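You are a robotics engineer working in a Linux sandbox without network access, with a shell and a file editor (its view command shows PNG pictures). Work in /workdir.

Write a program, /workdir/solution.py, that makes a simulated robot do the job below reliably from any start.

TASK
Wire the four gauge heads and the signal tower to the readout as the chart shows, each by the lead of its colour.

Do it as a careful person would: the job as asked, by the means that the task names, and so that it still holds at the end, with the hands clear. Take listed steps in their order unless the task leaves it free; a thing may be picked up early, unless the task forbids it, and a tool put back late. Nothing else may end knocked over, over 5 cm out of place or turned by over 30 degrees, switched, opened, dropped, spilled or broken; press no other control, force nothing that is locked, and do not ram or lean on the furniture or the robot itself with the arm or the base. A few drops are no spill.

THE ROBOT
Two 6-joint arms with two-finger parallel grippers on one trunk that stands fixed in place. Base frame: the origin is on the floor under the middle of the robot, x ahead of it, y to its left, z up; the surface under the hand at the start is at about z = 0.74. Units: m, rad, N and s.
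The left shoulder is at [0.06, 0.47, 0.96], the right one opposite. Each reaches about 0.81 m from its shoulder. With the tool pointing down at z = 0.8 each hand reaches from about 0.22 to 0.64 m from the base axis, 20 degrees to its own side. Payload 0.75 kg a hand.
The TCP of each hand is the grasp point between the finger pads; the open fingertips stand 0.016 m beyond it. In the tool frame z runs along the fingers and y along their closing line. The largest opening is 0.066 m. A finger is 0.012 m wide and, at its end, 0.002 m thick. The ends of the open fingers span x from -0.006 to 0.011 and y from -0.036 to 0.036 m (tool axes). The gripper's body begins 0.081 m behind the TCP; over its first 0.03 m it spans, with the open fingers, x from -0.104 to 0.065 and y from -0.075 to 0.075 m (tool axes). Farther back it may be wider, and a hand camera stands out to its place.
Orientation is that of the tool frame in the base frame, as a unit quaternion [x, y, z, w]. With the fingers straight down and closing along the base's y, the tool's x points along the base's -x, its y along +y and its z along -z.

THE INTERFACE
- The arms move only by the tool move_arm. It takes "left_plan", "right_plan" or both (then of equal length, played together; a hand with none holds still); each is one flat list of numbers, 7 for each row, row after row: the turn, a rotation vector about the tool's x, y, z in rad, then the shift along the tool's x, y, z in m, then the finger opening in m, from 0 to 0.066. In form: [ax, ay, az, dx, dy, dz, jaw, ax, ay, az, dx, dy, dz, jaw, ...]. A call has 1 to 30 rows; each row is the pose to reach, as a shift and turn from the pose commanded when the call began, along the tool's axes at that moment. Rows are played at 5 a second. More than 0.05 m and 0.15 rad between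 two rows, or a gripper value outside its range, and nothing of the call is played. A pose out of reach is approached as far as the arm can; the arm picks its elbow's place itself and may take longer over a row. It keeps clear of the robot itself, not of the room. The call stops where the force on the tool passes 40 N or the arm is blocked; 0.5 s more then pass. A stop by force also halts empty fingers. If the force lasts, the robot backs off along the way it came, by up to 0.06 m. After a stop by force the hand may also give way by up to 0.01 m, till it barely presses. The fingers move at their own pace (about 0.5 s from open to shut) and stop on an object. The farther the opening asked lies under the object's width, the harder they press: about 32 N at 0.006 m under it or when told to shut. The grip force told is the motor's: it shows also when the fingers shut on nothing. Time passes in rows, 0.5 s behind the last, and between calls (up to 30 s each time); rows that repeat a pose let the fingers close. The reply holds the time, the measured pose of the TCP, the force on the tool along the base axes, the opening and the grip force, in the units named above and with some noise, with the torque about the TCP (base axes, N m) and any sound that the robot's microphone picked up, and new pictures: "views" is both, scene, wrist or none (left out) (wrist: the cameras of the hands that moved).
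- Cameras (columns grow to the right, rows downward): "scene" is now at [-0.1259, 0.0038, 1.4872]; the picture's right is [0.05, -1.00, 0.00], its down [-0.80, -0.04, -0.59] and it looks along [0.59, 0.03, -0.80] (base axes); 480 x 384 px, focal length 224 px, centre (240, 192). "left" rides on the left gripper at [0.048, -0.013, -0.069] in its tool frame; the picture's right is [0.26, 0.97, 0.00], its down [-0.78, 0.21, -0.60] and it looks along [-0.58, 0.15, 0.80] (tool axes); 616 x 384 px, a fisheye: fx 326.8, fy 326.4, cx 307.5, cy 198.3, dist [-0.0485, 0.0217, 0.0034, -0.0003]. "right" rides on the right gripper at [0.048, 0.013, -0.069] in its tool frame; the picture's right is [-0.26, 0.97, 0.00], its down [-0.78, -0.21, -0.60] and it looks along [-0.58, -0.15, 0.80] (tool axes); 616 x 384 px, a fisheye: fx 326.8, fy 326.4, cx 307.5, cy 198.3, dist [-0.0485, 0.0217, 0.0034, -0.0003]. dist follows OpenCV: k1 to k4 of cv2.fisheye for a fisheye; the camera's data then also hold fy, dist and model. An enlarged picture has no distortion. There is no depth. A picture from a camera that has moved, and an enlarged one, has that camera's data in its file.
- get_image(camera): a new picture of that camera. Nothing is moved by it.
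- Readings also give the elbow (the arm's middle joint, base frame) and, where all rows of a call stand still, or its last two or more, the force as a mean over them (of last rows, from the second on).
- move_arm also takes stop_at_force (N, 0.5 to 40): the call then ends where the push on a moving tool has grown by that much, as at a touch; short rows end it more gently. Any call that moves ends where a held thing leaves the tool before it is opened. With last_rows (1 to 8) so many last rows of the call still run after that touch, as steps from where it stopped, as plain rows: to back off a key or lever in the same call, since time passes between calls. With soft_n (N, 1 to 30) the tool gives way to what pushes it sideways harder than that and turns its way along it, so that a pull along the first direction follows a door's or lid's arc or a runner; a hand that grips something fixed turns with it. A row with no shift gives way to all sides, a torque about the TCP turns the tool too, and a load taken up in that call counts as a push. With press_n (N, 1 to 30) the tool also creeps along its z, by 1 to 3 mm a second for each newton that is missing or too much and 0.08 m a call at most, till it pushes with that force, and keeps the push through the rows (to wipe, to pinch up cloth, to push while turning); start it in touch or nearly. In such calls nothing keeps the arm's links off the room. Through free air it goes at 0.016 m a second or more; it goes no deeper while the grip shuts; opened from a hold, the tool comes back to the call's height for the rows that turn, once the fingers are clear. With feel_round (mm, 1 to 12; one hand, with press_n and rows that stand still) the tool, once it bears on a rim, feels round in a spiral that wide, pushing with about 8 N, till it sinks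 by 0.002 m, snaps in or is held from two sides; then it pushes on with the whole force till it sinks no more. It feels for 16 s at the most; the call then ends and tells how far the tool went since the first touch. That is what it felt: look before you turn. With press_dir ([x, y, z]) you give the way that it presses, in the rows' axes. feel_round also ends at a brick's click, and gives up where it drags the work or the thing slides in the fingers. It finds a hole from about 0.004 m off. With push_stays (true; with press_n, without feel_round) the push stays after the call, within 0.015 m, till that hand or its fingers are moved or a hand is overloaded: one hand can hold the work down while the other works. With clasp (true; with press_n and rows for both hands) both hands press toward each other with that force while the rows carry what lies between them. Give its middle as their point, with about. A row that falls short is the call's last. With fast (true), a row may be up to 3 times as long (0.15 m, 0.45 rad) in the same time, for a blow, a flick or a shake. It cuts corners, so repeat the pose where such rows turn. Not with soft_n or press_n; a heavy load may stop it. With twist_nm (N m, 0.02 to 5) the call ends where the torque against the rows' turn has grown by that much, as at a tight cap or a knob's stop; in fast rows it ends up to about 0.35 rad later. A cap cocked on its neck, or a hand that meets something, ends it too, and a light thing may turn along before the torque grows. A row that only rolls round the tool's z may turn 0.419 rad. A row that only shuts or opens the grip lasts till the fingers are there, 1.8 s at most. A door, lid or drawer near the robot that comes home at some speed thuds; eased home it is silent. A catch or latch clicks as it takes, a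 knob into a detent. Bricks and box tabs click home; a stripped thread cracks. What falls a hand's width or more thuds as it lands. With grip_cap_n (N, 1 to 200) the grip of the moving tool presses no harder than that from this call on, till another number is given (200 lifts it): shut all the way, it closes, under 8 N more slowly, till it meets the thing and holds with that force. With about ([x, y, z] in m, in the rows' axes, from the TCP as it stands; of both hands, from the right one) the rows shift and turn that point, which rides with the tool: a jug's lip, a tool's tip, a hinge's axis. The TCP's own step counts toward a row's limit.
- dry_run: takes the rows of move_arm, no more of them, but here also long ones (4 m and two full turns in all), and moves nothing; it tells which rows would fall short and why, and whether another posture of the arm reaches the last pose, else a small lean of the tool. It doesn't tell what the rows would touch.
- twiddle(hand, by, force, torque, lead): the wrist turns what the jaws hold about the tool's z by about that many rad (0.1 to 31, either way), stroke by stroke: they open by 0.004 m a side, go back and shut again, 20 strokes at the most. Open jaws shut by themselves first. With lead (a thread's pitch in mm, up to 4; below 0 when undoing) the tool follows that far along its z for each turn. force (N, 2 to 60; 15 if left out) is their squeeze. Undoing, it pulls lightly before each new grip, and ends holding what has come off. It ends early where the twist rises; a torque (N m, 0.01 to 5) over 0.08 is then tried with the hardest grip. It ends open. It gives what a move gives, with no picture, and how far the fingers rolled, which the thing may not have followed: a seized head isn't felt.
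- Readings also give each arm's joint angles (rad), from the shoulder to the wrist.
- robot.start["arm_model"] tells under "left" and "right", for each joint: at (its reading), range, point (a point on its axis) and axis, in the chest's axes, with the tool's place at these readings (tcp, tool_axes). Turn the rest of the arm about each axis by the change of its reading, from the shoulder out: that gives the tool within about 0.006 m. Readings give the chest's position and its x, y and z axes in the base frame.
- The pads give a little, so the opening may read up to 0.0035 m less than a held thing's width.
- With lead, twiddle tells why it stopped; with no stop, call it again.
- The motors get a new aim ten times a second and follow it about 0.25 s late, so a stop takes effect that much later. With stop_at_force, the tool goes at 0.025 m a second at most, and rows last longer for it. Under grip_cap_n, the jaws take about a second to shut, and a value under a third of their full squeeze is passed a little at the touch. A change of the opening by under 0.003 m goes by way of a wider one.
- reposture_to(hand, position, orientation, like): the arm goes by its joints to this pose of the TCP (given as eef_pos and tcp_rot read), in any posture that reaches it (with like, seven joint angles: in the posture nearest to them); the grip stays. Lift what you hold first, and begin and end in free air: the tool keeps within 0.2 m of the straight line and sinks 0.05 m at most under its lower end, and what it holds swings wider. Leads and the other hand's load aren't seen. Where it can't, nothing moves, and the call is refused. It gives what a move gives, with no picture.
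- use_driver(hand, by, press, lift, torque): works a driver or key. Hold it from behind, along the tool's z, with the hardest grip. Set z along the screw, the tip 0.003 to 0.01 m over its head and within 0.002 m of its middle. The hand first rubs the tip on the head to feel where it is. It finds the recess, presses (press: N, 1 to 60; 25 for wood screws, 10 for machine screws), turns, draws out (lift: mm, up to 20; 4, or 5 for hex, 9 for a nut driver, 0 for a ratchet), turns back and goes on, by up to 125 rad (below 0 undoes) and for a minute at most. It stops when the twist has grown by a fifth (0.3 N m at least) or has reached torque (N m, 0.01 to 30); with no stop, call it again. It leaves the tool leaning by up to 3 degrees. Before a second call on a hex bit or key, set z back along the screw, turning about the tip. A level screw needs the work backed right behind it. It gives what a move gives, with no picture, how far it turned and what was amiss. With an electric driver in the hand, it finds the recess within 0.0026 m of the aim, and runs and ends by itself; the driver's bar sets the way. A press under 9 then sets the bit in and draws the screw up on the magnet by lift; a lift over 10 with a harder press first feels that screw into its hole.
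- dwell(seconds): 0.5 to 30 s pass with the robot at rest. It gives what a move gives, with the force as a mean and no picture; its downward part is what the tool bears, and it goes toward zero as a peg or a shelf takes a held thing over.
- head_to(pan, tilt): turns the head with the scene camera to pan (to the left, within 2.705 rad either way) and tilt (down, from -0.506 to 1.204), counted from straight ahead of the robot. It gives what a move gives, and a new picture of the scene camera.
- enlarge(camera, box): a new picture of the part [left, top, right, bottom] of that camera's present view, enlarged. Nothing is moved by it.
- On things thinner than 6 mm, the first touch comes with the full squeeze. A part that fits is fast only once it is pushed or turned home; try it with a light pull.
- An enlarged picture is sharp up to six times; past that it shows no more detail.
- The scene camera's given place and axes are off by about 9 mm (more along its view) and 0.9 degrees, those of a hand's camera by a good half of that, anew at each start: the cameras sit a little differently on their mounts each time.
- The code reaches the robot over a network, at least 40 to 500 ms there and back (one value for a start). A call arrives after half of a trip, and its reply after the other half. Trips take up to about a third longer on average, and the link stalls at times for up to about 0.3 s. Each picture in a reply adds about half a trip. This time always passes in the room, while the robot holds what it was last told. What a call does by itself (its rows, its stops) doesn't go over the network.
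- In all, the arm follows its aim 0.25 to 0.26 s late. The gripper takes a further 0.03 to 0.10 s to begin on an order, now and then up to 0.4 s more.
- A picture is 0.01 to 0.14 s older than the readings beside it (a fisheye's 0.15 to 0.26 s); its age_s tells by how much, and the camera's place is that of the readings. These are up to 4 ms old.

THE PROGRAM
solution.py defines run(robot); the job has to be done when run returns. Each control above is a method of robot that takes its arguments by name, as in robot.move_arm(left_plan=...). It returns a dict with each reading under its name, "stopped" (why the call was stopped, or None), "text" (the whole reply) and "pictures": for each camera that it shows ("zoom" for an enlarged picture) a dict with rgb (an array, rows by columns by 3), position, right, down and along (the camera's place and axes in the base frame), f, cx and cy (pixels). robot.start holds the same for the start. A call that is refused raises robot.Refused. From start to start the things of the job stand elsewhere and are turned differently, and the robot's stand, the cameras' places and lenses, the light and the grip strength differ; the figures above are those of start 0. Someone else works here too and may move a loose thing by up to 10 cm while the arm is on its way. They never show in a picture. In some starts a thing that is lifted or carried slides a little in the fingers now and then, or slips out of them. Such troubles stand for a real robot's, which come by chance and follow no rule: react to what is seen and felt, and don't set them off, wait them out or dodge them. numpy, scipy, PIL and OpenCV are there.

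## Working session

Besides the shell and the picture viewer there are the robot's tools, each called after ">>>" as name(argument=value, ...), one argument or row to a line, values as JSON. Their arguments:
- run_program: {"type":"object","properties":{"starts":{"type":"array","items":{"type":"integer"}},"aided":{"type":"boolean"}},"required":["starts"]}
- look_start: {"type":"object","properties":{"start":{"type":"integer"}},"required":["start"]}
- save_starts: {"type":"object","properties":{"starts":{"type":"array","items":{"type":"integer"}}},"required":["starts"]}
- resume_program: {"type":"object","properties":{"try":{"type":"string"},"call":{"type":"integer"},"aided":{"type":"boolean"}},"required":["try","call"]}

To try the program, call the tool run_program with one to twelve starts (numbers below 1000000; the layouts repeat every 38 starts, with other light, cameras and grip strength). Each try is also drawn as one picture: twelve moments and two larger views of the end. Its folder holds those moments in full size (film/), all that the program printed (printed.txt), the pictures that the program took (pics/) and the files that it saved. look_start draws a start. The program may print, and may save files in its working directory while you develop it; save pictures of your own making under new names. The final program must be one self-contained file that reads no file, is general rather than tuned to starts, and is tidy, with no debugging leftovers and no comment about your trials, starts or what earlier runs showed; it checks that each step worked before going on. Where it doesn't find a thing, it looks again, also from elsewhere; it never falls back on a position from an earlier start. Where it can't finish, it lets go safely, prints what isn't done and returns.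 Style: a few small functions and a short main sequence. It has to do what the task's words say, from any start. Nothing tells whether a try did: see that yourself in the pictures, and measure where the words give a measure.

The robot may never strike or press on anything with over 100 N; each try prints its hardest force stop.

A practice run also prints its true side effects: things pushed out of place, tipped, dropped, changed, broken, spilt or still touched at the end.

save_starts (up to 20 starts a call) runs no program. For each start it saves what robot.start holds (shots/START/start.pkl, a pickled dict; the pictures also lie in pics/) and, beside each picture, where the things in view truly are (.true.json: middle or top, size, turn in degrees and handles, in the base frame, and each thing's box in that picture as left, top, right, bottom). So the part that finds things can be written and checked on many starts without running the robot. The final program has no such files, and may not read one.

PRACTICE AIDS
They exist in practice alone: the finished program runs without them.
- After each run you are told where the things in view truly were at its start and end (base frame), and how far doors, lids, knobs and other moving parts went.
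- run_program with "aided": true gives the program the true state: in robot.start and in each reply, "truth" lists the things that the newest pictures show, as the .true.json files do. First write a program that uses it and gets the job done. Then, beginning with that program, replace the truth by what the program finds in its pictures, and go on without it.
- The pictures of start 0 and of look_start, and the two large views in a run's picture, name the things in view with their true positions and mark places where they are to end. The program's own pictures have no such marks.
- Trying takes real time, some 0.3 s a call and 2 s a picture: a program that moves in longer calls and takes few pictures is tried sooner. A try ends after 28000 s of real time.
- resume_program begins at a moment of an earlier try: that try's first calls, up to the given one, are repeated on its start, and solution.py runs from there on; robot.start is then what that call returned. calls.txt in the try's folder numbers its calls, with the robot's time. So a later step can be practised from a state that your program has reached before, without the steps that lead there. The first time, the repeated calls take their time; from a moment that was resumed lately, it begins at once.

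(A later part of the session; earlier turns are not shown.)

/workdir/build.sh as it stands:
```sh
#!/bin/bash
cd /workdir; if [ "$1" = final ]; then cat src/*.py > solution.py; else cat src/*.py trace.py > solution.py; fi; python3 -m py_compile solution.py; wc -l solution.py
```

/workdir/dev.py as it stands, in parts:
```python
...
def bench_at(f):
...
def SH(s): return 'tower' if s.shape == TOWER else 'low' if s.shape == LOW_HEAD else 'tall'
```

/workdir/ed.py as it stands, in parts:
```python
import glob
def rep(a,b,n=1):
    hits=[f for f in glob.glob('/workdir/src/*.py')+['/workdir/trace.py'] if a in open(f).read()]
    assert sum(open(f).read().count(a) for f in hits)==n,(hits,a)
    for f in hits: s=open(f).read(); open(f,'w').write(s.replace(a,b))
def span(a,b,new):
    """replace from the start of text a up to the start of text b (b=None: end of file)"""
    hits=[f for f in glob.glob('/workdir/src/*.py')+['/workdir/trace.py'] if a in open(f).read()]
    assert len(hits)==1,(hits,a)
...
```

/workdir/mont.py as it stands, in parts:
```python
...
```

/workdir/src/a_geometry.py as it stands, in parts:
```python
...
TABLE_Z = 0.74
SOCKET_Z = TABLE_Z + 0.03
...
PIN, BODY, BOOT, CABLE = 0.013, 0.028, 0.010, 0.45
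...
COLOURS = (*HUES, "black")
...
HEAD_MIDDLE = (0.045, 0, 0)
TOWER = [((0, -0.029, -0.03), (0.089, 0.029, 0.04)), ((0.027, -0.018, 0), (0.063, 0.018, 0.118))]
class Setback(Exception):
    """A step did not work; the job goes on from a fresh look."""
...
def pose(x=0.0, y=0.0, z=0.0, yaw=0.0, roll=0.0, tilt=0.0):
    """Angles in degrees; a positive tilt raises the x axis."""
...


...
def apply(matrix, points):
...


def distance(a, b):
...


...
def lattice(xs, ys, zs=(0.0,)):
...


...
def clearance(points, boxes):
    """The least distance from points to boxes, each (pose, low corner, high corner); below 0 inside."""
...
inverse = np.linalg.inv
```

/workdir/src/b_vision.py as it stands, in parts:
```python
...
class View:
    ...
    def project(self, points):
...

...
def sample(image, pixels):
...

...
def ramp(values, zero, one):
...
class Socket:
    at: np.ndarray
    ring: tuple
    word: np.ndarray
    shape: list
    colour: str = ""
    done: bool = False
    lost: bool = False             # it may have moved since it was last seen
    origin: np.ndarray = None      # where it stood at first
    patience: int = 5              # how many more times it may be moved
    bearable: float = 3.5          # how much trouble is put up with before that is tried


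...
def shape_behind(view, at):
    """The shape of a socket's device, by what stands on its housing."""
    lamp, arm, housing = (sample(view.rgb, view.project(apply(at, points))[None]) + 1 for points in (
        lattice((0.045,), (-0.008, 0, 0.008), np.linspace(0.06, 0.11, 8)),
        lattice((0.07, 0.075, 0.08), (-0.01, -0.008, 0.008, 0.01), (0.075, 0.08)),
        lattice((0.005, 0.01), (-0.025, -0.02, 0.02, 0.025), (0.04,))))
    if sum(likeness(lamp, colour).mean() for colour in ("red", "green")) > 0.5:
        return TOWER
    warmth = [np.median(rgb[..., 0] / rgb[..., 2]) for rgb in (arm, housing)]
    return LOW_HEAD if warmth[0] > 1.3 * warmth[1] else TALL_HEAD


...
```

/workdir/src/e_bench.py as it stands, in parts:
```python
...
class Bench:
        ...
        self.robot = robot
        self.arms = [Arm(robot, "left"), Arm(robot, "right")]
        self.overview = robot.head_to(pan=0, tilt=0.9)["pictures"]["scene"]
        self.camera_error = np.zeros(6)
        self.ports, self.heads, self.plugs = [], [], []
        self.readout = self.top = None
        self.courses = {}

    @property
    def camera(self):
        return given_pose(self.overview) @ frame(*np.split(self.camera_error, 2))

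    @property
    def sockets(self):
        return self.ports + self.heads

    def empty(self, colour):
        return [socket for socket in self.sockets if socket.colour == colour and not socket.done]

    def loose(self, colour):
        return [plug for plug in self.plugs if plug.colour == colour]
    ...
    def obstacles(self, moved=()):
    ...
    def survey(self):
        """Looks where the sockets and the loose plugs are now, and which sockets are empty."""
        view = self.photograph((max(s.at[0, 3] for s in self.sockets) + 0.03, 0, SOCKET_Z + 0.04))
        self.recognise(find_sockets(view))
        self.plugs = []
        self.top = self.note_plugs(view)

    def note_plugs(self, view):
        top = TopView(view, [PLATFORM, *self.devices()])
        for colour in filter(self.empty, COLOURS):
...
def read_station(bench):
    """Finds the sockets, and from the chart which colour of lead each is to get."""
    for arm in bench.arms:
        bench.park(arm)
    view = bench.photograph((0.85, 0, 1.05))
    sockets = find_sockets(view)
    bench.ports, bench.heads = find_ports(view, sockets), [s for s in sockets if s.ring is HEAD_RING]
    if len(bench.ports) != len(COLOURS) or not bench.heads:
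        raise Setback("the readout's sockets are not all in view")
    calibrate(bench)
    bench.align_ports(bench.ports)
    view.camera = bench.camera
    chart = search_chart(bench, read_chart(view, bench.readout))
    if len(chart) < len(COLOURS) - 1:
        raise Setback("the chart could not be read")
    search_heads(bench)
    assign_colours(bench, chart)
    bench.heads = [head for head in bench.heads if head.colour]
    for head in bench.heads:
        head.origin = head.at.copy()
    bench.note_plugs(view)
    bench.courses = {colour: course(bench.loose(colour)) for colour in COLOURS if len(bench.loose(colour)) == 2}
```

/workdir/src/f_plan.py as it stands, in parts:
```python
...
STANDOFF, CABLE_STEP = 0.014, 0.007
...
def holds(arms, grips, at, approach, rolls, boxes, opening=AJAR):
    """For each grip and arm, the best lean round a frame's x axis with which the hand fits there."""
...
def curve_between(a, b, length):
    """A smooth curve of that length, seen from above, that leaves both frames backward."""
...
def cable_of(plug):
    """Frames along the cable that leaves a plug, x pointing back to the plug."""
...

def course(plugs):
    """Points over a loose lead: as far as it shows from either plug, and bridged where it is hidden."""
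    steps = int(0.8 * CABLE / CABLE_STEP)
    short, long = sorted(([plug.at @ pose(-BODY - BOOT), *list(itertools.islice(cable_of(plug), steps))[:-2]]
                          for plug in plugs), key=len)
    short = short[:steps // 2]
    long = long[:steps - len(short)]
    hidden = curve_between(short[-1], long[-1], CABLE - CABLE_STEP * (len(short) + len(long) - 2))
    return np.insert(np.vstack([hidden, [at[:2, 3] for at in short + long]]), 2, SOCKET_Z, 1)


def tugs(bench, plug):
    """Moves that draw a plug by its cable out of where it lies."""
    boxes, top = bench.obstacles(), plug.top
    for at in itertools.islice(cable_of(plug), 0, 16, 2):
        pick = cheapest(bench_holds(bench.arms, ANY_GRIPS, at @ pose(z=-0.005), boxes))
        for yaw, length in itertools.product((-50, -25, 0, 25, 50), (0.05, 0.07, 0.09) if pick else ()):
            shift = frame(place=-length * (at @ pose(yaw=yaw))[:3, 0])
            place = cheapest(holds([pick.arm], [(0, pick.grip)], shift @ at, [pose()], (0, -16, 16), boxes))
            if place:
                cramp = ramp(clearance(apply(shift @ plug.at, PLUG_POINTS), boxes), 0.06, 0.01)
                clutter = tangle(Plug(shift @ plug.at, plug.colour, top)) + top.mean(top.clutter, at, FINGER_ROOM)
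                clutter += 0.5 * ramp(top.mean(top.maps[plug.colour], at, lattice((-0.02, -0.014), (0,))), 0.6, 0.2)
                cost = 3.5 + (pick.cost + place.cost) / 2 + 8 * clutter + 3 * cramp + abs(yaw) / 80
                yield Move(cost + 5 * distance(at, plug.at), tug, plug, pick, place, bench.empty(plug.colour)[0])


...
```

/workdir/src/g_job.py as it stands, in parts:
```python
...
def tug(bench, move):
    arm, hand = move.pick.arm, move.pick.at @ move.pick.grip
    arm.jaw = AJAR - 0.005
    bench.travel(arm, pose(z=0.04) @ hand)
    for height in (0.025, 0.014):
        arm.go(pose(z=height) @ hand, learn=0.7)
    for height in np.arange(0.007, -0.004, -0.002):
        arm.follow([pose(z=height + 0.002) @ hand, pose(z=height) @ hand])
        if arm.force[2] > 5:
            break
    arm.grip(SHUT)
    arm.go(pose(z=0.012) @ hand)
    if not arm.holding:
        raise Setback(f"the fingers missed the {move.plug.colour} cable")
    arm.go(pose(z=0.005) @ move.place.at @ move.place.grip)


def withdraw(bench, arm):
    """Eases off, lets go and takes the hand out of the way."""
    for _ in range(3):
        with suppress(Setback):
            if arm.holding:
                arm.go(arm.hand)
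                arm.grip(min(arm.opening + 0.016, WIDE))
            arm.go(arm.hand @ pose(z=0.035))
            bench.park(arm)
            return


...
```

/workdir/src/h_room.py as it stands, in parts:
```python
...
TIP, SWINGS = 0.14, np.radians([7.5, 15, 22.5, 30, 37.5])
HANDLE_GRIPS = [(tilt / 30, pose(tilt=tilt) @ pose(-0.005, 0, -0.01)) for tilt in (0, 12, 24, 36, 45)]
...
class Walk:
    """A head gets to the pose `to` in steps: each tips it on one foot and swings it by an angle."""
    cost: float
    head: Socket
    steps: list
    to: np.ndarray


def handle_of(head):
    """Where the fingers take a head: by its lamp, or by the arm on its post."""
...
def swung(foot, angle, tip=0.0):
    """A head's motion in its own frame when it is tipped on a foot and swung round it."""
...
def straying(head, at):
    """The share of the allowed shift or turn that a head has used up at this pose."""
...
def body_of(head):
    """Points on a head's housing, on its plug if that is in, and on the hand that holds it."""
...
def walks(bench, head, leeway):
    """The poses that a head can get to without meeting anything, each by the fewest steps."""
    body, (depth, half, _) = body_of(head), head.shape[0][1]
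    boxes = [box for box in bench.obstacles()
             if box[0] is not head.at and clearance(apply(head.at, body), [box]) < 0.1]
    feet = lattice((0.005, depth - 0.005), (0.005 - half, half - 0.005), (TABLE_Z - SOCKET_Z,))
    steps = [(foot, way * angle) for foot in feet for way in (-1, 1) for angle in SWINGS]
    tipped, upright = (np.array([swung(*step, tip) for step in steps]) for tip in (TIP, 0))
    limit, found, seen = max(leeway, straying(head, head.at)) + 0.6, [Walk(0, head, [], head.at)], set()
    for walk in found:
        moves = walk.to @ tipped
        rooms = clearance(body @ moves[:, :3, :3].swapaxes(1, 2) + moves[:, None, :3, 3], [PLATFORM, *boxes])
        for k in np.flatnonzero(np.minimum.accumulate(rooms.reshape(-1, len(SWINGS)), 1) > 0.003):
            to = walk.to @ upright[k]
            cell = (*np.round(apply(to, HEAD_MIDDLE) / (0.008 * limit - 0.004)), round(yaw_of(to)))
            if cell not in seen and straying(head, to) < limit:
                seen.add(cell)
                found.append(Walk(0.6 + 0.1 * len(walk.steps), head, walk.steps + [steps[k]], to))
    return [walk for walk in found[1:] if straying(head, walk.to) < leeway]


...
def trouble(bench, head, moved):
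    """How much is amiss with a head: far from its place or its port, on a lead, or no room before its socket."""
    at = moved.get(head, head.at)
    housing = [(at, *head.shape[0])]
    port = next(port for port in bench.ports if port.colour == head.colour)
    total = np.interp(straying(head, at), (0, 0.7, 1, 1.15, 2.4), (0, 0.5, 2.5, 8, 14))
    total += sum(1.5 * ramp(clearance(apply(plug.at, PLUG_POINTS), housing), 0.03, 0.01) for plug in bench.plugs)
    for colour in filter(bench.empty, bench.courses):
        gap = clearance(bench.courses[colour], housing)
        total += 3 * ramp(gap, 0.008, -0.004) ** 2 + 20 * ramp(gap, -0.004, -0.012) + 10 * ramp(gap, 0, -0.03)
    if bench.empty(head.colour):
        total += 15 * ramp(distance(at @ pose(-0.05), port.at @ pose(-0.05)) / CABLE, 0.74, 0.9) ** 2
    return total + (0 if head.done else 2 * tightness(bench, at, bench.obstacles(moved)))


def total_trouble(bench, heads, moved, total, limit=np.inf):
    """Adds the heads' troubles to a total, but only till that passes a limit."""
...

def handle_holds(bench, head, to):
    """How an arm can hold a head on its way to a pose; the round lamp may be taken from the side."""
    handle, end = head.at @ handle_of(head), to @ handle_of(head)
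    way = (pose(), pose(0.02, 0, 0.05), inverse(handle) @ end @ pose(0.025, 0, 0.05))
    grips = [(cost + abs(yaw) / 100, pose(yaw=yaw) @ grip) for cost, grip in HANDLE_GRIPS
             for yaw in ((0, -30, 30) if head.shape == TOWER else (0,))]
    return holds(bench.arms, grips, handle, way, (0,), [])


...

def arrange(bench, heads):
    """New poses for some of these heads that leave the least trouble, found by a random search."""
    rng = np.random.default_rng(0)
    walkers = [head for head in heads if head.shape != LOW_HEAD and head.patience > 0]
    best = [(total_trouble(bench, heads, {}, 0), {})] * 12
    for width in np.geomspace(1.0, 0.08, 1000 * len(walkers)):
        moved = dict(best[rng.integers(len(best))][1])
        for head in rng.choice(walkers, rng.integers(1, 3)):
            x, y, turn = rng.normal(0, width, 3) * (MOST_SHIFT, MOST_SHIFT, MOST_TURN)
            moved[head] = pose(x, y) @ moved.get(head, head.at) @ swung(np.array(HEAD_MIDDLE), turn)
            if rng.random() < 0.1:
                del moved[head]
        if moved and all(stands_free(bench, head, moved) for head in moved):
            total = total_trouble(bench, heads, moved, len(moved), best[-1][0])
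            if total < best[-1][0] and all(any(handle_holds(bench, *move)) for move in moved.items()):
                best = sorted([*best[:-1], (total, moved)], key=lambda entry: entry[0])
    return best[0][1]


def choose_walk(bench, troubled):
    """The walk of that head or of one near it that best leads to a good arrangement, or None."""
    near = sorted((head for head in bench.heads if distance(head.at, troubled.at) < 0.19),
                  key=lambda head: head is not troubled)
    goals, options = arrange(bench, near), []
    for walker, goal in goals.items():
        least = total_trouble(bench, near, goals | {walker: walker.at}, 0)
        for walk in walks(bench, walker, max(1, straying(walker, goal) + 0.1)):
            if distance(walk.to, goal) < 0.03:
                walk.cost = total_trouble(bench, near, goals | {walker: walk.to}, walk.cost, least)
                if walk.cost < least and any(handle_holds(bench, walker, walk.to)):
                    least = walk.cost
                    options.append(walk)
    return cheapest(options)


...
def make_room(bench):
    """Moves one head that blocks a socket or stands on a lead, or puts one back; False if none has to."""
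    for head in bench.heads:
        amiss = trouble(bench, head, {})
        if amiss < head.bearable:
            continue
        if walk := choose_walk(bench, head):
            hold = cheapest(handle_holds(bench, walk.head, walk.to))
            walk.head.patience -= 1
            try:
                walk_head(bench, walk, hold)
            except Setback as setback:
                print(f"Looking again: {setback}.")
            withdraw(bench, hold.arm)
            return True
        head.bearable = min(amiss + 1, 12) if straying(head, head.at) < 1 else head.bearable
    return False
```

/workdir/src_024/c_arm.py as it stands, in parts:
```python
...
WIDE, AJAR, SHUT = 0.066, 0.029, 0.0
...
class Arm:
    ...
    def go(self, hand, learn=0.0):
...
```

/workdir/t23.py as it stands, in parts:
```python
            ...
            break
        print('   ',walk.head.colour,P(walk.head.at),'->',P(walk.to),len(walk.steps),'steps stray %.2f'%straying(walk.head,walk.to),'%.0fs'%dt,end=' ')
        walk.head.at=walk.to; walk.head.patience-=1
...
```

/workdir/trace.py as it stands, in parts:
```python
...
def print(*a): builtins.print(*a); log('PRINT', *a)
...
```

```bash
cd /workdir && cat > tmp/e.py <<'EOF'
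from ed import *
span('def course(plugs):','def tugs(bench, plug):','''def course(plugs):
    """Points over a loose lead: as far as it shows from either plug, and bridged where it is hidden.

    A lead that looks too long from above is raised over something; then only its ends count.
    """
    steps = int(0.8 * CABLE / CABLE_STEP)
    short, long = sorted(([plug.at @ pose(-BODY - BOOT), *list(itertools.islice(cable_of(plug), steps))[:-2]]
                          for plug in plugs), key=len)
    short = short[:steps // 2]
    long = long[:steps - len(short)]
    hidden = CABLE - CABLE_STEP * (len(short) + len(long) - 2)
    points = [*curve_between(short[-1], long[-1], hidden), *(at[:2, 3] for at in short + long)]
    if distance(short[-1], long[-1]) > hidden:
        points = [plug.at[:2, 3] for plug in plugs]
    return np.insert(points, 2, SOCKET_Z, 1)


''')
rep('''    bench.note_plugs(view)
    bench.courses = {colour: course(bench.loose(colour)) for colour in COLOURS if len(bench.loose(colour)) == 2}
''','')
rep('''        self.top = self.note_plugs(view)
''','''        self.top = self.note_plugs(view)
        if not any(socket.done for socket in self.sockets):
            self.courses |= {colour: course(self.loose(colour)) for colour in COLOURS if len(self.loose(colour)) == 2}
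''')
rep('3 * ramp(gap, 0.008, -0.004) ** 2 + 20 * ramp(gap, -0.004, -0.012) + 10 * ramp(gap, 0, -0.03)','np.interp(gap, (-0.03, -0.008, -0.001, 0.005, 0.012), (33, 25, 3, 0.7, 0))')
rep('''    if not arm.holding:
        raise Setback(f"the fingers missed the {move.plug.colour} cable")
''','')
rep('''            if arm.holding:
                arm.go(arm.hand)''','''            if arm.jaw == SHUT:
                arm.go(arm.hand)''')
rep('''        if arm.holding:
            with''','''        if arm.jaw == SHUT and arm.opening > 0.005:
            with''')
rep('''    @property
    def holding(self):
        return self.jaw == SHUT and self.opening > 0.001

''','')
rep('''    """A head gets to the pose `to` in steps: each tips it on one foot and swings it by an angle."""
    cost: float
    head: Socket
    steps: list
    to: np.ndarray
''','''    """A head goes through poses in steps: each tips it on one foot and swings it by an angle."""
    cost: float
    head: Socket
    steps: list
    poses: list

    @property
    def to(self):
        return self.poses[-1]
''')
rep('[Walk(0, head, [], head.at)]','[Walk(0, head, [], [head.at])]')
rep('Walk(0.6 + 0.1 * len(walk.steps), head, walk.steps + [steps[k]], to)','Walk(walk.cost + 0.15, head, [*walk.steps, steps[k]], [*walk.poses, to])')
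span('def handle_holds(bench, head, to):','def arrange(bench, heads):','''def others_than(bench, head, moved):
    return [box for box in bench.obstacles(moved) if box[0] is not moved.get(head, head.at)]


def handle_holds(bench, head, poses):
    """How an arm can hold and tip a head at these poses; the round lamp may be taken from the side."""
    handle, middle = handle_of(head), np.array(HEAD_MIDDLE)
    tips = [swung(middle + (way * middle[0], 0, TABLE_Z - SOCKET_Z), 0, TIP) for way in (1, -1)]
    way = [inverse(head.at @ handle) @ at @ tip @ handle for at in poses[::-1] for tip in tips] + [pose(z=0.055)]
    grips = [(cost + abs(yaw) / 100, pose(yaw=yaw) @ grip) for cost, grip in HANDLE_GRIPS
             for yaw in ((0, -30, 30) if head.shape == TOWER else (0,))]
    return holds(bench.arms, grips, head.at @ handle, way, (0,), others_than(bench, head, {}), 0.05)


def stands_free(bench, head, moved):
    room = clearance(apply(moved[head], body_of(head)), others_than(bench, head, moved))
    return room > 0.008 and straying(head, moved[head]) < 2.4


''')
rep('''    boxes = [box for box in bench.obstacles()
             if box[0] is not head.at and clearance(apply(head.at, body), [box]) < 0.1]
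''','''    boxes = [box for box in others_than(bench, head, {}) if clearance(apply(head.at, body), [box]) < 0.1]
''')
rep('all(any(handle_holds(bench, *move)) for move in moved.items())','all(any(handle_holds(bench, head, [head.at, moved[head]])) for head in moved)')
rep('moved, len(moved), best[-1][0])','moved, 1.8 * len(moved), best[-1][0])')
rep('handle_holds(bench, walker, walk.to)','handle_holds(bench, walker, walk.poses)')
rep('handle_holds(bench, walk.head, walk.to)','handle_holds(bench, walk.head, walk.poses)')
rep('least = total_trouble(bench, near, goals | {walker: walker.at}, 0)','least = total_trouble(bench, near, goals | {walker: walker.at}, -1)')
EOF
PYTHONPATH=. python3 tmp/e.py && sed -i "s/len(walk.steps),'steps/P(cheapest(handle_holds(b,walk.head,walk.poses)).grip),len(walk.steps),'steps/" t23.py && (python3 t23.py 21 19 22 14 24 > tmp/a.txt 2>&1 &) ; (python3 t23.py 26 8 3 11 18 20 > tmp/b.txt 2>&1 &) ; sleep 480; cat tmp/a.txt tmp/b.txt
```

```text
21 blue/tall 0.0 yellow/low 0.0 green/low 0.6 black/tower 36.1 red/tall 33.0
      goals [('red', '(544 -402 770 y-45 r0 t-0)', '2.22')] 13.5
    red (480 -350 770 y-3 r0 t-0) -> (529 -402 770 y-18 r0 t-0) (-5 0 -10 y-0 r0 t-0) 5 steps stray 1.84 92s blue 0.0 yellow 0.0 green 0.3 black 2.0 red 11.4
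      goals [] 13.7
    none 33s
19 blue/tall 33.0 yellow/low 0.0 green/low 0.1 black/tower 38.3 red/tall 0.0
      goals [('blue', '(515 302 770 y23 r0 t-0)', '0.94')] 4.2
    blue (483 336 770 y15 r0 t-0) -> (514 301 770 y23 r0 t-0) (-5 0 -10 y-0 r0 t-0) 3 steps stray 0.95 23s blue 4.5 yellow 0.0 green 0.1 black 38.3 red 0.0
      goals [] 4.5
      goals [('black', '(622 -360 770 y6 r0 t-0)', '0.97'), ('red', '(494 -299 770 y1 r0 t-0)', '0.30')] 4.1
    red (497 -313 770 y3 r0 t-0) -> (502 -306 770 y11 r0 t-0) (-5 0 -10 y-0 r0 t-0) 3 steps stray 0.33 56s blue 4.5 yellow 0.0 green 0.1 black 39.7 red 0.2
      goals [] 4.5
      goals [('black', '(620 -361 770 y6 r0 t-0)', '0.98')] 3.2
    black (623 -301 770 y-17 r0 t-0) -> (614 -361 770 y5 r0 t-0) (-0 -0 -11 y30 r0 t24) 3 steps stray 1.02 45s blue 4.5 yellow 0.0 green 0.1 black 4.0 red 0.2
      goals [] 4.5
      goals [] 4.3
    none 24s
22 blue/tall 29.4 yellow/low 0.0 green/low 0.0 red/tall 0.0 black/tower 36.7
      goals [('blue', '(448 333 770 y20 r0 t-0)', '0.70')] 0.7
    blue (424 321 770 y37 r0 t-0) -> (447 341 770 y22 r0 t-0) (-5 0 -10 y-0 r0 t-0) 2 steps stray 0.70 24s blue 0.8 yellow 0.0 green 0.0 red 0.0 black 36.7
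      goals [('black', '(595 -409 770 y24 r0 t-0)', '0.79')] 1.7
    black (582 -362 770 y6 r0 t-0) -> (594 -413 770 y28 r0 t-0) (-3 0 -11 y-0 r0 t12) 2 steps stray 0.94 34s blue 0.8 yellow 0.0 green 0.0 red 0.0 black 2.3
14 blue/tall 0.0 yellow/low 0.0 green/low 0.4 red/tall 0.1 black/tower 0.5
24 blue/tall 31.0 yellow/low 0.0 green/low 0.0 red/tall 0.0 black/tower 0.0
      goals [('blue', '(547 382 770 y-7 r0 t-0)', '0.75')] 1.5
    blue (516 370 770 y11 r0 t-0) -> (554 384 770 y-4 r0 t-0) (-5 0 -10 y-0 r0 t-0) 2 steps stray 0.91 31s blue 2.1 yellow 0.0 green 0.0 red 0.0 black 0.0
rt21/v009 ['black/red -30 (14, 22) gap 81 rest 212']
026_start21/v010 ['black/red -22 (17, 33) gap 91 rest 114']
026_start21/v011 ['black/red -22 (17, 33) gap 91 rest 114']
026_start24/v002 ['yellow/blue -25 (19, 31) gap 84 rest 114']
026_start24/v003 ['yellow/blue 7 (50, 50) gap 58 rest 107']
26 blue/low 0.0 yellow/low 0.0 green/low 0.0 black/tower 31.8 red/tall 0.0
      goals [('black', '(656 -299 770 y-51 r0 t-0)', '0.74'), ('red', '(475 -308 770 y-20 r0 t-0)', '0.79')] 3.2
    red (500 -302 770 y-2 r0 t-0) -> (480 -310 770 y-17 r0 t-0) (-5 0 -10 y-0 r0 t-0) 2 steps stray 0.67 72s blue 0.0 yellow 0.0 green 0.0 black 23.8 red 0.5
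      goals [('black', '(667 -272 770 y-50 r0 t-0)', '0.70')] 2.1
    black (629 -285 770 y-33 r0 t-0) -> (669 -265 770 y-48 r0 t-0) (2 1 -11 y30 r0 t36) 3 steps stray 0.78 42s blue 0.0 yellow 0.0 green 0.0 black 2.2 red 0.5
8 blue/tall 6.6 yellow/low 0.0 green/low 0.0 black/tower 39.1 red/tall 0.7
      goals [] 6.6
      goals [('black', '(597 -451 770 y13 r0 t-0)', '1.00')] 4.3
    black (590 -392 770 y-11 r0 t-0) -> (618 -439 770 y12 r0 t-0) (-1 0 -11 y-0 r0 t24) 2 steps stray 0.96 62s blue 6.6 yellow 0.0 green 0.0 black 4.8 red 0.7
      goals [] 6.6
      goals [('red', '(478 -383 770 y4 r0 t-0)', '0.46')] 3.1
    red (465 -396 770 y2 r0 t-0) -> (469 -374 770 y-6 r0 t-0) (-5 0 -10 y-0 r0 t-0) 2 steps stray 0.37 48s blue 6.6 yellow 0.0 green 0.0 black 2.9 red 0.4
      goals [] 6.6
    none 16s
3 blue/tall 0.0 yellow/low 0.0 green/low 0.0 black/tower 25.2 red/tall 0.0
      goals [('red', '(489 -232 770 y-6 r0 t-0)', '0.68')] 1.5
    red (513 -253 770 y0 r0 t-0) -> (485 -233 770 y-15 r0 t-0) (-5 0 -10 y-0 r0 t-0) 2 steps stray 0.70 30s blue 0.0 yellow 0.0 green 0.0 black 0.9 red 0.5
11 blue/tall 0.0 yellow/low 0.2 green/low 0.2 red/tall 0.0 black/tower 27.1
      goals [('red', '(552 -167 770 y-11 r0 t-0)', '0.86')] 3.3
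    red (579 -198 770 y-2 r0 t-0) -> (549 -182 770 y5 r0 t-0) (-1 0 -11 y-0 r0 t24) 3 steps stray 0.85 36s blue 0.0 yellow 0.2 green 0.2 red 1.5 black 0.6
18 blue/tall 0.0 yellow/low 0.5 green/low 0.0 red/tall 0.0 black/tower 34.9
      goals [('black', '(645 -374 770 y13 r0 t-0)', '0.73')] 1.0
    black (651 -330 770 y-4 r0 t-0) -> (655 -372 770 y11 r0 t-0) (2 1 -11 y30 r0 t36) 2 steps stray 0.70 27s blue 0.0 yellow 0.5 green 0.0 red 0.0 black 1.1
20 blue/tall 0.0 yellow/low 0.0 green/low 0.0 red/tall 0.0 black/tower 37.1
      goals [('black', '(639 -463 770 y19 r0 t-0)', '0.75')] 1.4
    black (630 -418 770 y1 r0 t-0) -> (641 -468 770 y16 r0 t-0) (-1 0 -11 y-0 r0 t24) 2 steps stray 0.92 31s blue 0.0 yellow 0.0 green 0.0 red 0.0 black 2.3
```

```bash
cd /workdir && sed -i 's/if straying(head, head.at) < 1 else head.bearable/if straying(head, head.at) < 1.06 else head.bearable/' src/h_room.py && cat > t27.py <<'EOF'
from dev import *
import collections
R=collections.defaultdict(list)
for f in sorted(glob.glob('runs/0[12]*/v*_station.pkl')):
    if f[5:8]<'018': continue
    b,v=bench_at(f)
    for h in b.heads:
        if h.colour=='black': continue
        at=h.at
        def S(p): return sample(v.rgb,v.project(apply(at,p))[None])[0]+1
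        hs=S(lattice((0.005, 0.01), (-0.025, -0.02, 0.02, 0.025), (0.04,))); w0=np.median(hs[:,0]/hs[:,2])
        old=S(lattice((0.07, 0.075, 0.08), (-0.01, -0.008, 0.008, 0.01), (0.075, 0.08)))
        a=S(lattice((0.06,0.065,0.07,0.075),np.linspace(-.02,.02,21),(0.086,))).reshape(4,21,3)
        w=(a[...,0]/a[...,2]/w0)
        R[h.colour].append((f[5:-17].replace('_start','_'),SH(h),np.median(old[:,0]/old[:,2])/w0,np.percentile(w,15)))
for c in R:
    print(c,[(r[0],r[1]) for r in R[c] if (r[1]=='low')!=(c in('yellow','green'))])
    for k in (2,3): 
        s=sorted(R[c],key=lambda r:r[k]); print('   ',[(r[0],round(float(r[k]),2)) for r in s[:3]+s[-3:]])
EOF
python3 t27.py
```

```text
Traceback (most recent call last):
  File "/workdir/t27.py", line 6, in <module>
    b,v=bench_at(f)
        ~~~~~~~~^^^
  File "/workdir/dev.py", line 17, in bench_at
    b.ports=[s for s in S if s.ring is PORT_RING]; b.heads=[s for s in S if s.ring is HEAD_RING]; b.align_ports(b.ports)
                                                                                                  ~~~~~~~~~~~~~^^^^^^^^^
  File "<string>", line 884, in align_ports
IndexError: list index out of range
```

```bash
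cd /workdir && sed -i 's/^    b,v=bench_at(f)$/    try: b,v=bench_at(f)\n    except Exception: continue/' t27.py && python3 t27.py
```

```text
blue [('020_1', 'low'), ('026_26', 'low')]
    [('019_27', 0.96), ('024_15', 1.0), ('018_15', 1.0), ('024_0', 1.22), ('020_3', 1.22), ('020_1', 1.26)]
    [('019_26', 0.94), ('026_26', 0.94), ('019_27', 0.94), ('019_25', 1.01), ('024_17', 1.01), ('018_11', 1.01)]
yellow []
    [('018_11', 1.37), ('023_11', 1.37), ('018_8', 1.44), ('018_16', 1.82), ('020_1', 1.82), ('024_16', 1.83)]
    [('023_8', 1.03), ('018_8', 1.03), ('018_11', 1.36), ('018_16', 1.8), ('020_1', 1.81), ('024_16', 1.81)]
green []
    [('020_5', 1.32), ('024_12', 1.36), ('018_12', 1.36), ('019_27', 1.72), ('019_20', 1.79), ('023_20', 1.82)]
    [('024_4', 1.29), ('020_5', 1.32), ('024_12', 1.35), ('020_6', 1.7), ('019_20', 1.77), ('023_20', 1.81)]
red []
    [('019_20', 0.96), ('018_13', 0.96), ('023_8', 0.96), ('026_19', 1.04), ('024_23', 1.04), ('018_7', 1.05)]
    [('024_0', 0.94), ('019_20', 0.94), ('024_16', 0.94), ('018_12', 1.01), ('019_23', 1.01), ('018_7', 1.02)]
```

```bash
cd /workdir && sed -i 's/np.linspace(-.02,.02,21),(0.086,)/np.linspace(-.012,.012,21),(0.084,)/; s/np.percentile(w,15)/np.percentile(w,30)/' t27.py && python3 t27.py
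```

```text
blue [('020_1', 'low'), ('026_26', 'low')]
    [('019_27', 0.96), ('024_15', 1.0), ('018_15', 1.0), ('024_0', 1.22), ('020_3', 1.22), ('020_1', 1.26)]
    [('023_18', 0.95), ('019_18', 0.96), ('019_27', 0.96), ('019_23', 1.01), ('023_11', 1.01), ('018_11', 1.01)]
yellow []
    [('018_11', 1.37), ('023_11', 1.37), ('018_8', 1.44), ('018_16', 1.82), ('020_1', 1.82), ('024_16', 1.83)]
    [('023_8', 1.07), ('018_8', 1.08), ('018_11', 1.37), ('018_16', 1.81), ('024_16', 1.82), ('020_1', 1.82)]
green []
    [('020_5', 1.32), ('024_12', 1.36), ('018_12', 1.36), ('019_27', 1.72), ('019_20', 1.79), ('023_20', 1.82)]
    [('020_5', 1.32), ('018_12', 1.35), ('024_12', 1.35), ('020_6', 1.71), ('019_20', 1.77), ('023_20', 1.81)]
red []
    [('019_20', 0.96), ('018_13', 0.96), ('023_8', 0.96), ('026_19', 1.04), ('024_23', 1.04), ('018_7', 1.05)]
    [('018_13', 0.94), ('019_20', 0.95), ('024_0', 0.95), ('019_23', 1.02), ('018_7', 1.02), ('019_18', 1.02)]
```

```bash
cd /workdir && sed -i 's/lattice((0.06,0.065,0.07,0.075),/lattice((0.065,0.07,0.075,0.08),/; s/np.percentile(w,30)/np.percentile(w,35)/' t27.py && python3 t27.py
```

```text
blue [('020_1', 'low'), ('026_26', 'low')]
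    [('019_27', 0.96), ('024_15', 1.0), ('018_15', 1.0), ('024_0', 1.22), ('020_3', 1.22), ('020_1', 1.26)]
    [('019_27', 0.96), ('019_18', 0.97), ('023_18', 0.97), ('019_25', 1.04), ('023_8', 1.04), ('018_8', 1.05)]
yellow []
    [('018_11', 1.37), ('023_11', 1.37), ('018_8', 1.44), ('018_16', 1.82), ('020_1', 1.82), ('024_16', 1.83)]
    [('023_8', 1.07), ('018_8', 1.07), ('018_11', 1.37), ('018_16', 1.81), ('024_16', 1.82), ('020_1', 1.82)]
green []
    [('020_5', 1.32), ('024_12', 1.36), ('018_12', 1.36), ('019_27', 1.72), ('019_20', 1.79), ('023_20', 1.82)]
    [('020_5', 1.32), ('018_12', 1.35), ('024_12', 1.35), ('020_6', 1.71), ('019_20', 1.78), ('023_20', 1.81)]
red []
    [('019_20', 0.96), ('018_13', 0.96), ('023_8', 0.96), ('026_19', 1.04), ('024_23', 1.04), ('018_7', 1.05)]
    [('018_13', 0.94), ('018_16', 0.94), ('024_16', 0.95), ('019_23', 1.02), ('024_23', 1.02), ('018_7', 1.03)]
```

```bash
cd /workdir && cat > tmp/e.py <<'EOF'
from ed import *
rep('lattice((0.07, 0.075, 0.08), (-0.01, -0.008, 0.008, 0.01), (0.075, 0.08)),','lattice((0.065, 0.07, 0.075, 0.08), np.linspace(-0.012, 0.012, 21), (0.084,)),')
rep('warmth = [np.median(rgb[..., 0] / rgb[..., 2]) for','warmth = [np.percentile(rgb[..., 0] / rgb[..., 2], 35) for')
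rep('warmth[0] > 1.3 * warmth[1]','warmth[0] > 1.2 * warmth[1]')
rep('patience: int = 5 ','patience: int = 6 ')
EOF
PYTHONPATH=. python3 tmp/e.py && ./build.sh && timeout 300 python3 mock.py runs/015_start4 70 | tail -2
```

```text
1782 solution.py
Not done: the blue lead is plugged in at 0 of its 2 ends.
123 761
```

>>> run_program(
  starts=[21,26,22,8,14,11,25,27],
)

```text
start 21: the program ran to its end; ended at 1269 s after 752 calls; force stops 0; side effects: none; picture: runs/027_start21/film.png
truly, at the start (base frame, m): blue lead middle [0.334, -0.123, 0.743]; blue plug middle [0.288, -0.002, 0.747], turned -158.0 degrees; blue plug middle [0.328, 0.016, 0.747], turned 27.0 degrees; yellow lead middle [0.372, 0.287, 0.743]; yellow plug middle [0.381, 0.151, 0.747], turned 18.0 degrees; yellow plug middle [0.424, 0.161, 0.747], turned -170.0 degrees; green lead middle [0.3, -0.403, 0.743]; green plug middle [0.285, -0.267, 0.747], turned 172.0 degrees; green plug middle [0.329, -0.27, 0.747], turned 3.0 degrees; red lead middle [0.455, -0.081, 0.743]; red plug middle [0.38, 0.033, 0.747], turned -166.0 degrees; red plug middle [0.42, 0.051, 0.747], turned -164.0 degrees; black lead middle [0.489, -0.312, 0.743]; black plug middle [0.42, -0.195, 0.747], turned -161.0 degrees; black plug middle [0.46, -0.179, 0.747], turned -167.0 degrees; bore head middle [0.53, 0.175, 0.797], turned -104.0 degrees
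truly, at the end (base frame, m): blue lead middle [0.371, 0.147, 0.756]; blue plug middle [0.441, 0.306, 0.77], turned 94.0 degrees; blue plug middle [0.511, 0.004, 0.77], turned -100.0 degrees; yellow lead middle [0.364, 0.116, 0.752]; yellow plug middle [0.511, 0.05, 0.77], turned 91.0 degrees; yellow plug middle [0.474, 0.189, 0.77], turned 69.0 degrees; green lead middle [0.425, -0.213, 0.758]; green plug middle [0.51, -0.088, 0.77], turned -90.0 degrees; green plug middle [0.538, -0.232, 0.77], turned 91.0 degrees; red lead middle [0.448, -0.204, 0.768]; red plug middle [0.511, -0.042, 0.77], turned -92.0 degrees; red plug middle [0.504, -0.395, 0.77], turned 52.0 degrees; black lead middle [0.492, -0.251, 0.772]; flatness head middle [0.546, -0.436, 0.81], turned -135.0 degrees; thickness head middle [0.499, 0.299, 0.815], turned -97.0 degrees; finger cot jar middle [0.315, 0.835, 0.769], turned -90.0 degrees
Looking again: something holds the black plug back.
Looking again: the fingers missed the head in the way.
Looking again: the blue plug did not click.

start 26: the program ran to its end; ended at 2216 s after 1651 calls; force stops 2, the hardest at 46 N; side effects: none; picture: runs/027_start26/film.png
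truly, at the start (base frame, m): blue lead middle [0.376, 0.072, 0.749]; blue plug middle [0.277, 0.163, 0.747], turned -145.0 degrees; blue plug middle [0.312, 0.189, 0.747], turned 40.0 degrees; yellow lead middle [0.417, 0.335, 0.743]; yellow plug middle [0.401, 0.199, 0.747], turned 7.0 degrees; yellow plug middle [0.444, 0.201, 0.747], turned 179.0 degrees; green lead middle [0.306, -0.344, 0.743]; green plug middle [0.27, -0.213, 0.747], turned -179.0 degrees; green plug middle [0.314, -0.208, 0.747], turned 12.0 degrees; red lead middle [0.373, -0.057, 0.743]; red plug middle [0.394, 0.078, 0.747], turned 157.0 degrees; red plug middle [0.435, 0.064, 0.747], turned 147.0 degrees; black lead middle [0.42, -0.337, 0.743]; black plug middle [0.39, -0.204, 0.747], turned 178.0 degrees; black plug middle [0.434, -0.202, 0.747], turned 9.0 degrees; runout head middle [0.53, -0.197, 0.787], turned -96.0 degrees
truly, at the end (base frame, m): blue lead middle [0.38, 0.173, 0.759]; blue plug middle [0.481, 0.368, 0.77], turned -79.0 degrees; blue plug middle [0.453, 0.016, 0.77], turned 105.0 degrees; yellow lead middle [0.339, 0.139, 0.751]; yellow plug middle [0.443, 0.061, 0.77], turned -86.0 degrees; yellow plug middle [0.487, 0.224, 0.77], turned 107.0 degrees; green lead middle [0.418, -0.203, 0.757]; green plug middle [0.472, -0.191, 0.77], turned -92.0 degrees; green plug middle [0.471, -0.075, 0.77], turned -76.0 degrees; red lead middle [0.406, -0.1, 0.768]; red plug middle [0.46, -0.029, 0.77], turned -68.0 degrees; red plug middle [0.503, -0.281, 0.77], turned -136.0 degrees; black lead middle [0.419, -0.274, 0.759]; black plug middle [0.48, -0.12, 0.77], turned -73.0 degrees; black plug middle [0.342, -0.307, 0.75], turned 74.0 degrees; thickness head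 middle [0.537, 0.383, 0.815], turned -75.0 degrees
Looking again: a head in the way did not follow the hand.
Looking again: the black plug did not find its socket.
Looking again: the black plug sits badly between the fingers.
Looking again: the black plug did not find its socket.
Looking again: the black plug did not find its socket.
Looking again: the right arm fell short (stopped in row 3 (right hand): the arm was blocked; the commanded pose is now the measured one).
Looking again: the right arm fell short (stopped in row 12 (right hand): the force on the tool passed its limit at 46 N (the readings are from after the stop); the commanded pose is now the measured one).
Looking again: the black plug did not find its socket.
Looking again: something holds the black plug back.
Looking again: the black plug did not find its socket.
Looking again: the black plug did not find its socket.
Looking again: the black plug did not find its socket.
Looking again: the black plug did not find its socket.
Looking again: the black plug is not where it was.
Looking again: the black plug is not where it was.
Looking again: the right arm fell short (stopped in row 1 (right hand): the force on the tool passed its limit at 40 N (the readings are from after the stop); the commanded pose is now the measured one).
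Looking again: the black plug is not where it was.
Looking again: the black plug is not where it was.
Looking again: the black plug did not find its socket.
Looking again: the black plug is not where it was.
Not done: the black lead is plugged in at 1 of its 2 ends.

start 22: the program ran to its end; ended at 987 s after 574 calls; force stops 0; side effects: none; picture: runs/027_start22/film.png
truly, at the start (base frame, m): blue lead middle [0.256, -0.135, 0.743]; blue plug middle [0.231, -0.013, 0.747], turned -178.0 degrees; blue plug middle [0.275, -0.01, 0.747], turned 9.0 degrees; yellow lead middle [0.404, 0.345, 0.743]; yellow plug middle [0.392, 0.209, 0.747], turned 10.0 degrees; yellow plug middle [0.435, 0.212, 0.747], turned -178.0 degrees; green lead middle [0.292, -0.368, 0.743]; green plug middle [0.258, -0.236, 0.747], turned 170.0 degrees; green plug middle [0.302, -0.232, 0.747], turned 14.0 degrees; red lead middle [0.386, -0.104, 0.743]; red plug middle [0.382, 0.011, 0.747], turned -162.0 degrees; red plug middle [0.423, 0.026, 0.747], turned -167.0 degrees; black lead middle [0.381, -0.343, 0.743]; black plug middle [0.342, -0.212, 0.747], turned 14.0 degrees; black plug middle [0.386, -0.206, 0.747], turned -175.0 degrees; runout head middle [0.488, -0.242, 0.787], turned -96.0 degrees
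truly, at the end (base frame, m): blue lead middle [0.342, 0.154, 0.754]; blue plug middle [0.439, 0.333, 0.77], turned -66.0 degrees; blue plug middle [0.452, 0.01, 0.77], turned -85.0 degrees; yellow lead middle [0.33, 0.141, 0.751]; yellow plug middle [0.447, 0.056, 0.77], turned 98.0 degrees; yellow plug middle [0.47, 0.195, 0.77], turned 79.0 degrees; green lead middle [0.318, -0.149, 0.756]; green plug middle [0.463, -0.081, 0.77], turned -82.0 degrees; green plug middle [0.43, -0.236, 0.77], turned -99.0 degrees; red lead middle [0.35, -0.191, 0.754]; red plug middle [0.458, -0.035, 0.77], turned 97.0 degrees; red plug middle [0.451, -0.355, 0.77], turned 92.0 degrees; black lead middle [0.426, -0.309, 0.76]; black plug middle [0.468, -0.127, 0.77], turned 98.0 degrees; black plug middle [0.571, -0.427, 0.77], turned 117.0 degrees; thickness head middle [0.492, 0.356, 0.815], turned -66.0 degrees
Looking again: the fingers do not hold the green plug.
Looking again: the fingers do not hold the green plug.

start 8: the program ran to its end; ended at 1038 s after 542 calls; force stops 0; side effects: none; picture: runs/027_start8/film.png
truly, at the start (base frame, m): blue lead middle [0.272, -0.139, 0.743]; blue plug middle [0.272, -0.003, 0.747], turned 166.0 degrees; blue plug middle [0.315, -0.01, 0.747], turned 2.0 degrees; yellow lead middle [0.35, 0.224, 0.743]; yellow plug middle [0.404, 0.099, 0.747], turned 38.0 degrees; yellow plug middle [0.441, 0.122, 0.747], turned -150.0 degrees; green lead middle [0.328, -0.4, 0.743]; green plug middle [0.309, -0.266, 0.747], turned 179.0 degrees; green plug middle [0.351, -0.266, 0.747], turned 6.0 degrees; red lead middle [0.423, -0.123, 0.743]; red plug middle [0.43, 0.013, 0.747], turned 162.0 degrees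; red plug middle [0.473, 0.004, 0.747], turned 161.0 degrees; black lead middle [0.401, -0.449, 0.743]; black plug middle [0.388, -0.313, 0.747], turned 138.0 degrees; black plug middle [0.433, -0.317, 0.747], turned 2.0 degrees; bore head middle [0.545, 0.126, 0.797], turned -64.0 degrees
truly, at the end (base frame, m): blue lead middle [0.356, -0.119, 0.749]; blue plug middle [0.271, -0.003, 0.748], turned -8.0 degrees; blue plug middle [0.524, -0.045, 0.77], turned -97.0 degrees; yellow lead middle [0.397, 0.071, 0.753]; yellow plug middle [0.493, 0.1, 0.77], turned -59.0 degrees; yellow plug middle [0.525, 0.002, 0.77], turned 95.0 degrees; green lead middle [0.394, -0.251, 0.757]; green plug middle [0.523, -0.137, 0.77], turned -91.0 degrees; green plug middle [0.473, -0.288, 0.77], turned -133.0 degrees; red lead middle [0.428, -0.239, 0.762]; red plug middle [0.524, -0.091, 0.77], turned -93.0 degrees; red plug middle [0.461, -0.388, 0.77], turned 96.0 degrees; black lead middle [0.448, -0.339, 0.756]; black plug middle [0.593, -0.456, 0.77], turned 103.0 degrees; flatness head middle [0.519, -0.386, 0.81], turned -88.0 degrees; finger cot jar middle [0.315, 0.785, 0.769], turned -90.0 degrees
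Looking again: the fingers missed the head in the way.
Looking again: the fingers missed the head in the way.
Looking again: the fingers missed the head in the way.
Looking again: the fingers missed the head in the way.
Looking again: the fingers missed the head in the way.
Looking again: the fingers missed the head in the way.
Not done: the blue lead is plugged in at 1 of its 2 ends.

start 14: the program ran to its end; ended at 500 s after 397 calls; force stops 0; side effects: none; picture: runs/027_start14/film.png
truly, at the start (base frame, m): blue lead middle [0.295, -0.018, 0.743]; blue plug middle [0.305, 0.118, 0.747], turned 162.0 degrees; blue plug middle [0.348, 0.108, 0.747], turned -2.0 degrees; yellow lead middle [0.396, 0.246, 0.743]; yellow plug middle [0.391, 0.11, 0.747], turned 12.0 degrees; yellow plug middle [0.434, 0.115, 0.747], turned -176.0 degrees; green lead middle [0.345, -0.387, 0.743]; green plug middle [0.276, -0.27, 0.747], turned -164.0 degrees; green plug middle [0.316, -0.254, 0.747], turned 27.0 degrees; red lead middle [0.408, -0.168, 0.743]; red plug middle [0.408, -0.039, 0.747], turned 147.0 degrees; red plug middle [0.446, -0.061, 0.747], turned 84.0 degrees; black lead middle [0.478, -0.37, 0.77]; black plug middle [0.444, -0.252, 0.748], turned -168.0 degrees; black plug middle [0.485, -0.24, 0.747], turned 18.0 degrees; flatness head middle [0.512, -0.4, 0.81], turned -93.0 degrees
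truly, at the end (base frame, m): blue lead middle [0.455, 0.067, 0.766]; blue plug middle [0.542, -0.042, 0.77], turned -92.0 degrees; blue plug middle [0.496, 0.249, 0.77], turned 114.0 degrees; yellow lead middle [0.425, 0.108, 0.752]; yellow plug middle [0.468, 0.102, 0.77], turned -71.0 degrees; yellow plug middle [0.542, 0.004, 0.77], turned 91.0 degrees; green lead middle [0.395, -0.196, 0.753]; green plug middle [0.541, -0.134, 0.77], turned -91.0 degrees; green plug middle [0.509, -0.281, 0.77], turned -103.0 degrees; red lead middle [0.425, -0.251, 0.764]; red plug middle [0.453, -0.397, 0.771], turned -104.0 degrees; red plug middle [0.541, -0.088, 0.77], turned -67.0 degrees; black lead middle [0.499, -0.348, 0.784]; black plug middle [0.619, -0.465, 0.77], turned 107.0 degrees; black plug middle [0.541, -0.181, 0.77], turned 91.0 degrees; flatness head middle [0.512, -0.4, 0.81], turned -93.0 degrees

start 11: the program ran to its end; ended at 784 s after 569 calls; force stops 0; side effects: none; picture: runs/027_start11/film.png
truly, at the start (base frame, m): blue lead middle [0.411, 0.091, 0.743]; blue plug middle [0.345, 0.21, 0.747], turned -165.0 degrees; blue plug middle [0.386, 0.225, 0.747], turned 31.0 degrees; yellow lead middle [0.51, 0.511, 0.743]; yellow plug middle [0.455, 0.386, 0.747], turned -9.0 degrees; yellow plug middle [0.497, 0.375, 0.747], turned 163.0 degrees; green lead middle [0.44, -0.261, 0.744]; green plug middle [0.369, -0.157, 0.747], turned 23.0 degrees; green plug middle [0.399, -0.123, 0.747], turned 20.0 degrees; red lead middle [0.51, 0.138, 0.743]; red plug middle [0.473, 0.269, 0.747], turned -179.0 degrees; red plug middle [0.516, 0.274, 0.747], turned 180.0 degrees; black lead middle [0.475, -0.249, 0.745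]; black plug middle [0.456, -0.115, 0.747], turned 173.0 degrees; black plug middle [0.504, -0.114, 0.747], turned 178.0 degrees; gauge readout middle [0.623, 0.113, 0.8], turned -95.0 degrees
truly, at the end (base frame, m): blue lead middle [0.5, 0.333, 0.759]; blue plug middle [0.555, 0.165, 0.77], turned -101.0 degrees; blue plug middle [0.594, 0.476, 0.77], turned -121.0 degrees; yellow lead middle [0.449, 0.27, 0.752]; yellow plug middle [0.558, 0.211, 0.77], turned 88.0 degrees; yellow plug middle [0.601, 0.303, 0.77], turned 93.0 degrees; green lead middle [0.472, -0.062, 0.755]; green plug middle [0.547, 0.073, 0.77], turned -92.0 degrees; green plug middle [0.562, -0.07, 0.77], turned 77.0 degrees; red lead middle [0.493, -0.06, 0.767]; red plug middle [0.551, 0.119, 0.77], turned 86.0 degrees; red plug middle [0.53, -0.198, 0.77], turned -77.0 degrees; black lead middle [0.529, -0.133, 0.77]; black plug middle [0.544, 0.027, 0.77], turned 85.0 degrees
Looking again: the black plug did not click.
Looking again: the left arm fell short (stopped in row 1 (left hand): the held thing left the tool; the commanded pose is now the measured one).

start 25: the program ran to its end; ended at 503 s after 410 calls; force stops 0; side effects: none; picture: runs/027_start25/film.png
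truly, at the start (base frame, m): blue lead middle [0.321, -0.088, 0.743]; blue plug middle [0.266, 0.036, 0.747], turned -172.0 degrees; blue plug middle [0.308, 0.047, 0.747], turned 36.0 degrees; yellow lead middle [0.523, 0.406, 0.743]; yellow plug middle [0.452, 0.289, 0.747], turned -17.0 degrees; yellow plug middle [0.492, 0.273, 0.747], turned 155.0 degrees; green lead middle [0.335, -0.286, 0.743]; green plug middle [0.295, -0.155, 0.747], turned 172.0 degrees; green plug middle [0.339, -0.15, 0.747], turned 11.0 degrees; red lead middle [0.447, -0.038, 0.743]; red plug middle [0.399, 0.08, 0.747], turned -155.0 degrees; red plug middle [0.438, 0.101, 0.747], turned -163.0 degrees; black lead middle [0.375, -0.356, 0.744]; black plug middle [0.415, -0.228, 0.747], turned 160.0 degrees; black plug middle [0.457, -0.244, 0.748], turned 152.0 degrees; gauge readout middle [0.55, 0.006, 0.8], turned -94.0 degrees
truly, at the end (base frame, m): blue lead middle [0.407, 0.23, 0.756]; blue plug middle [0.537, 0.368, 0.771], turned 98.0 degrees; blue plug middle [0.48, 0.058, 0.77], turned 93.0 degrees; yellow lead middle [0.403, 0.191, 0.753]; yellow plug middle [0.541, 0.206, 0.77], turned 96.0 degrees; yellow plug middle [0.483, 0.103, 0.77], turned 79.0 degrees; green lead middle [0.431, -0.171, 0.757]; green plug middle [0.507, -0.2, 0.77], turned -97.0 degrees; green plug middle [0.474, -0.034, 0.77], turned -96.0 degrees; red lead middle [0.418, -0.16, 0.766]; red plug middle [0.476, 0.011, 0.77], turned 84.0 degrees; red plug middle [0.488, -0.312, 0.77], turned 104.0 degrees; black lead middle [0.4, -0.255, 0.758]; black plug middle [0.471, -0.08, 0.77], turned 89.0 degrees; black plug middle [0.501, -0.406, 0.77], turned 87.0 degrees; signal tower middle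 [0.559, -0.408, 0.814], turned -92.0 degrees

start 27: the program ran to its end; ended at 614 s after 459 calls; force stops 0; side effects: none; picture: runs/027_start27/film.png
truly, at the start (base frame, m): blue lead middle [0.228, -0.044, 0.743]; blue plug middle [0.244, 0.091, 0.747], turned 159.0 degrees; blue plug middle [0.286, 0.079, 0.747], turned -5.0 degrees; yellow lead middle [0.379, 0.314, 0.743]; yellow plug middle [0.394, 0.179, 0.747], turned 21.0 degrees; yellow plug middle [0.436, 0.19, 0.747], turned -167.0 degrees; green lead middle [0.336, -0.456, 0.745]; green plug middle [0.31, -0.322, 0.747], turned -177.0 degrees; green plug middle [0.353, -0.322, 0.748], turned -173.0 degrees; red lead middle [0.375, -0.077, 0.743]; red plug middle [0.333, 0.053, 0.747], turned -177.0 degrees; red plug middle [0.377, 0.059, 0.747], turned -179.0 degrees; black lead middle [0.342, -0.363, 0.743]; black plug middle [0.383, -0.233, 0.747], turned 149.0 degrees; black plug middle [0.423, -0.253, 0.747], turned 139.0 degrees; gauge readout middle [0.56, -0.048, 0.8], turned -96.0 degrees
truly, at the end (base frame, m): blue lead middle [0.372, 0.162, 0.756]; blue plug middle [0.462, 0.314, 0.77], turned -101.0 degrees; blue plug middle [0.492, 0.006, 0.77], turned 87.0 degrees; yellow lead middle [0.366, 0.138, 0.752]; yellow plug middle [0.497, 0.052, 0.77], turned -97.0 degrees; yellow plug middle [0.49, 0.196, 0.77], turned 51.0 degrees; green lead middle [0.363, -0.19, 0.758]; green plug middle [0.482, -0.086, 0.77], turned 85.0 degrees; green plug middle [0.453, -0.233, 0.77], turned -103.0 degrees; red lead middle [0.412, -0.195, 0.766]; red plug middle [0.486, -0.04, 0.77], turned 93.0 degrees; red plug middle [0.489, -0.359, 0.771], turned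 -142.0 degrees; black lead middle [0.35, -0.27, 0.752]; black plug middle [0.478, -0.132, 0.77], turned -94.0 degrees; black plug middle [0.433, -0.442, 0.77], turned 80.0 degrees; signal tower middle [0.49, -0.451, 0.814], turned -98.0 degrees
Looking again: the green plug is held too near its pin.
Looking again: the green plug is held too near its pin.
```

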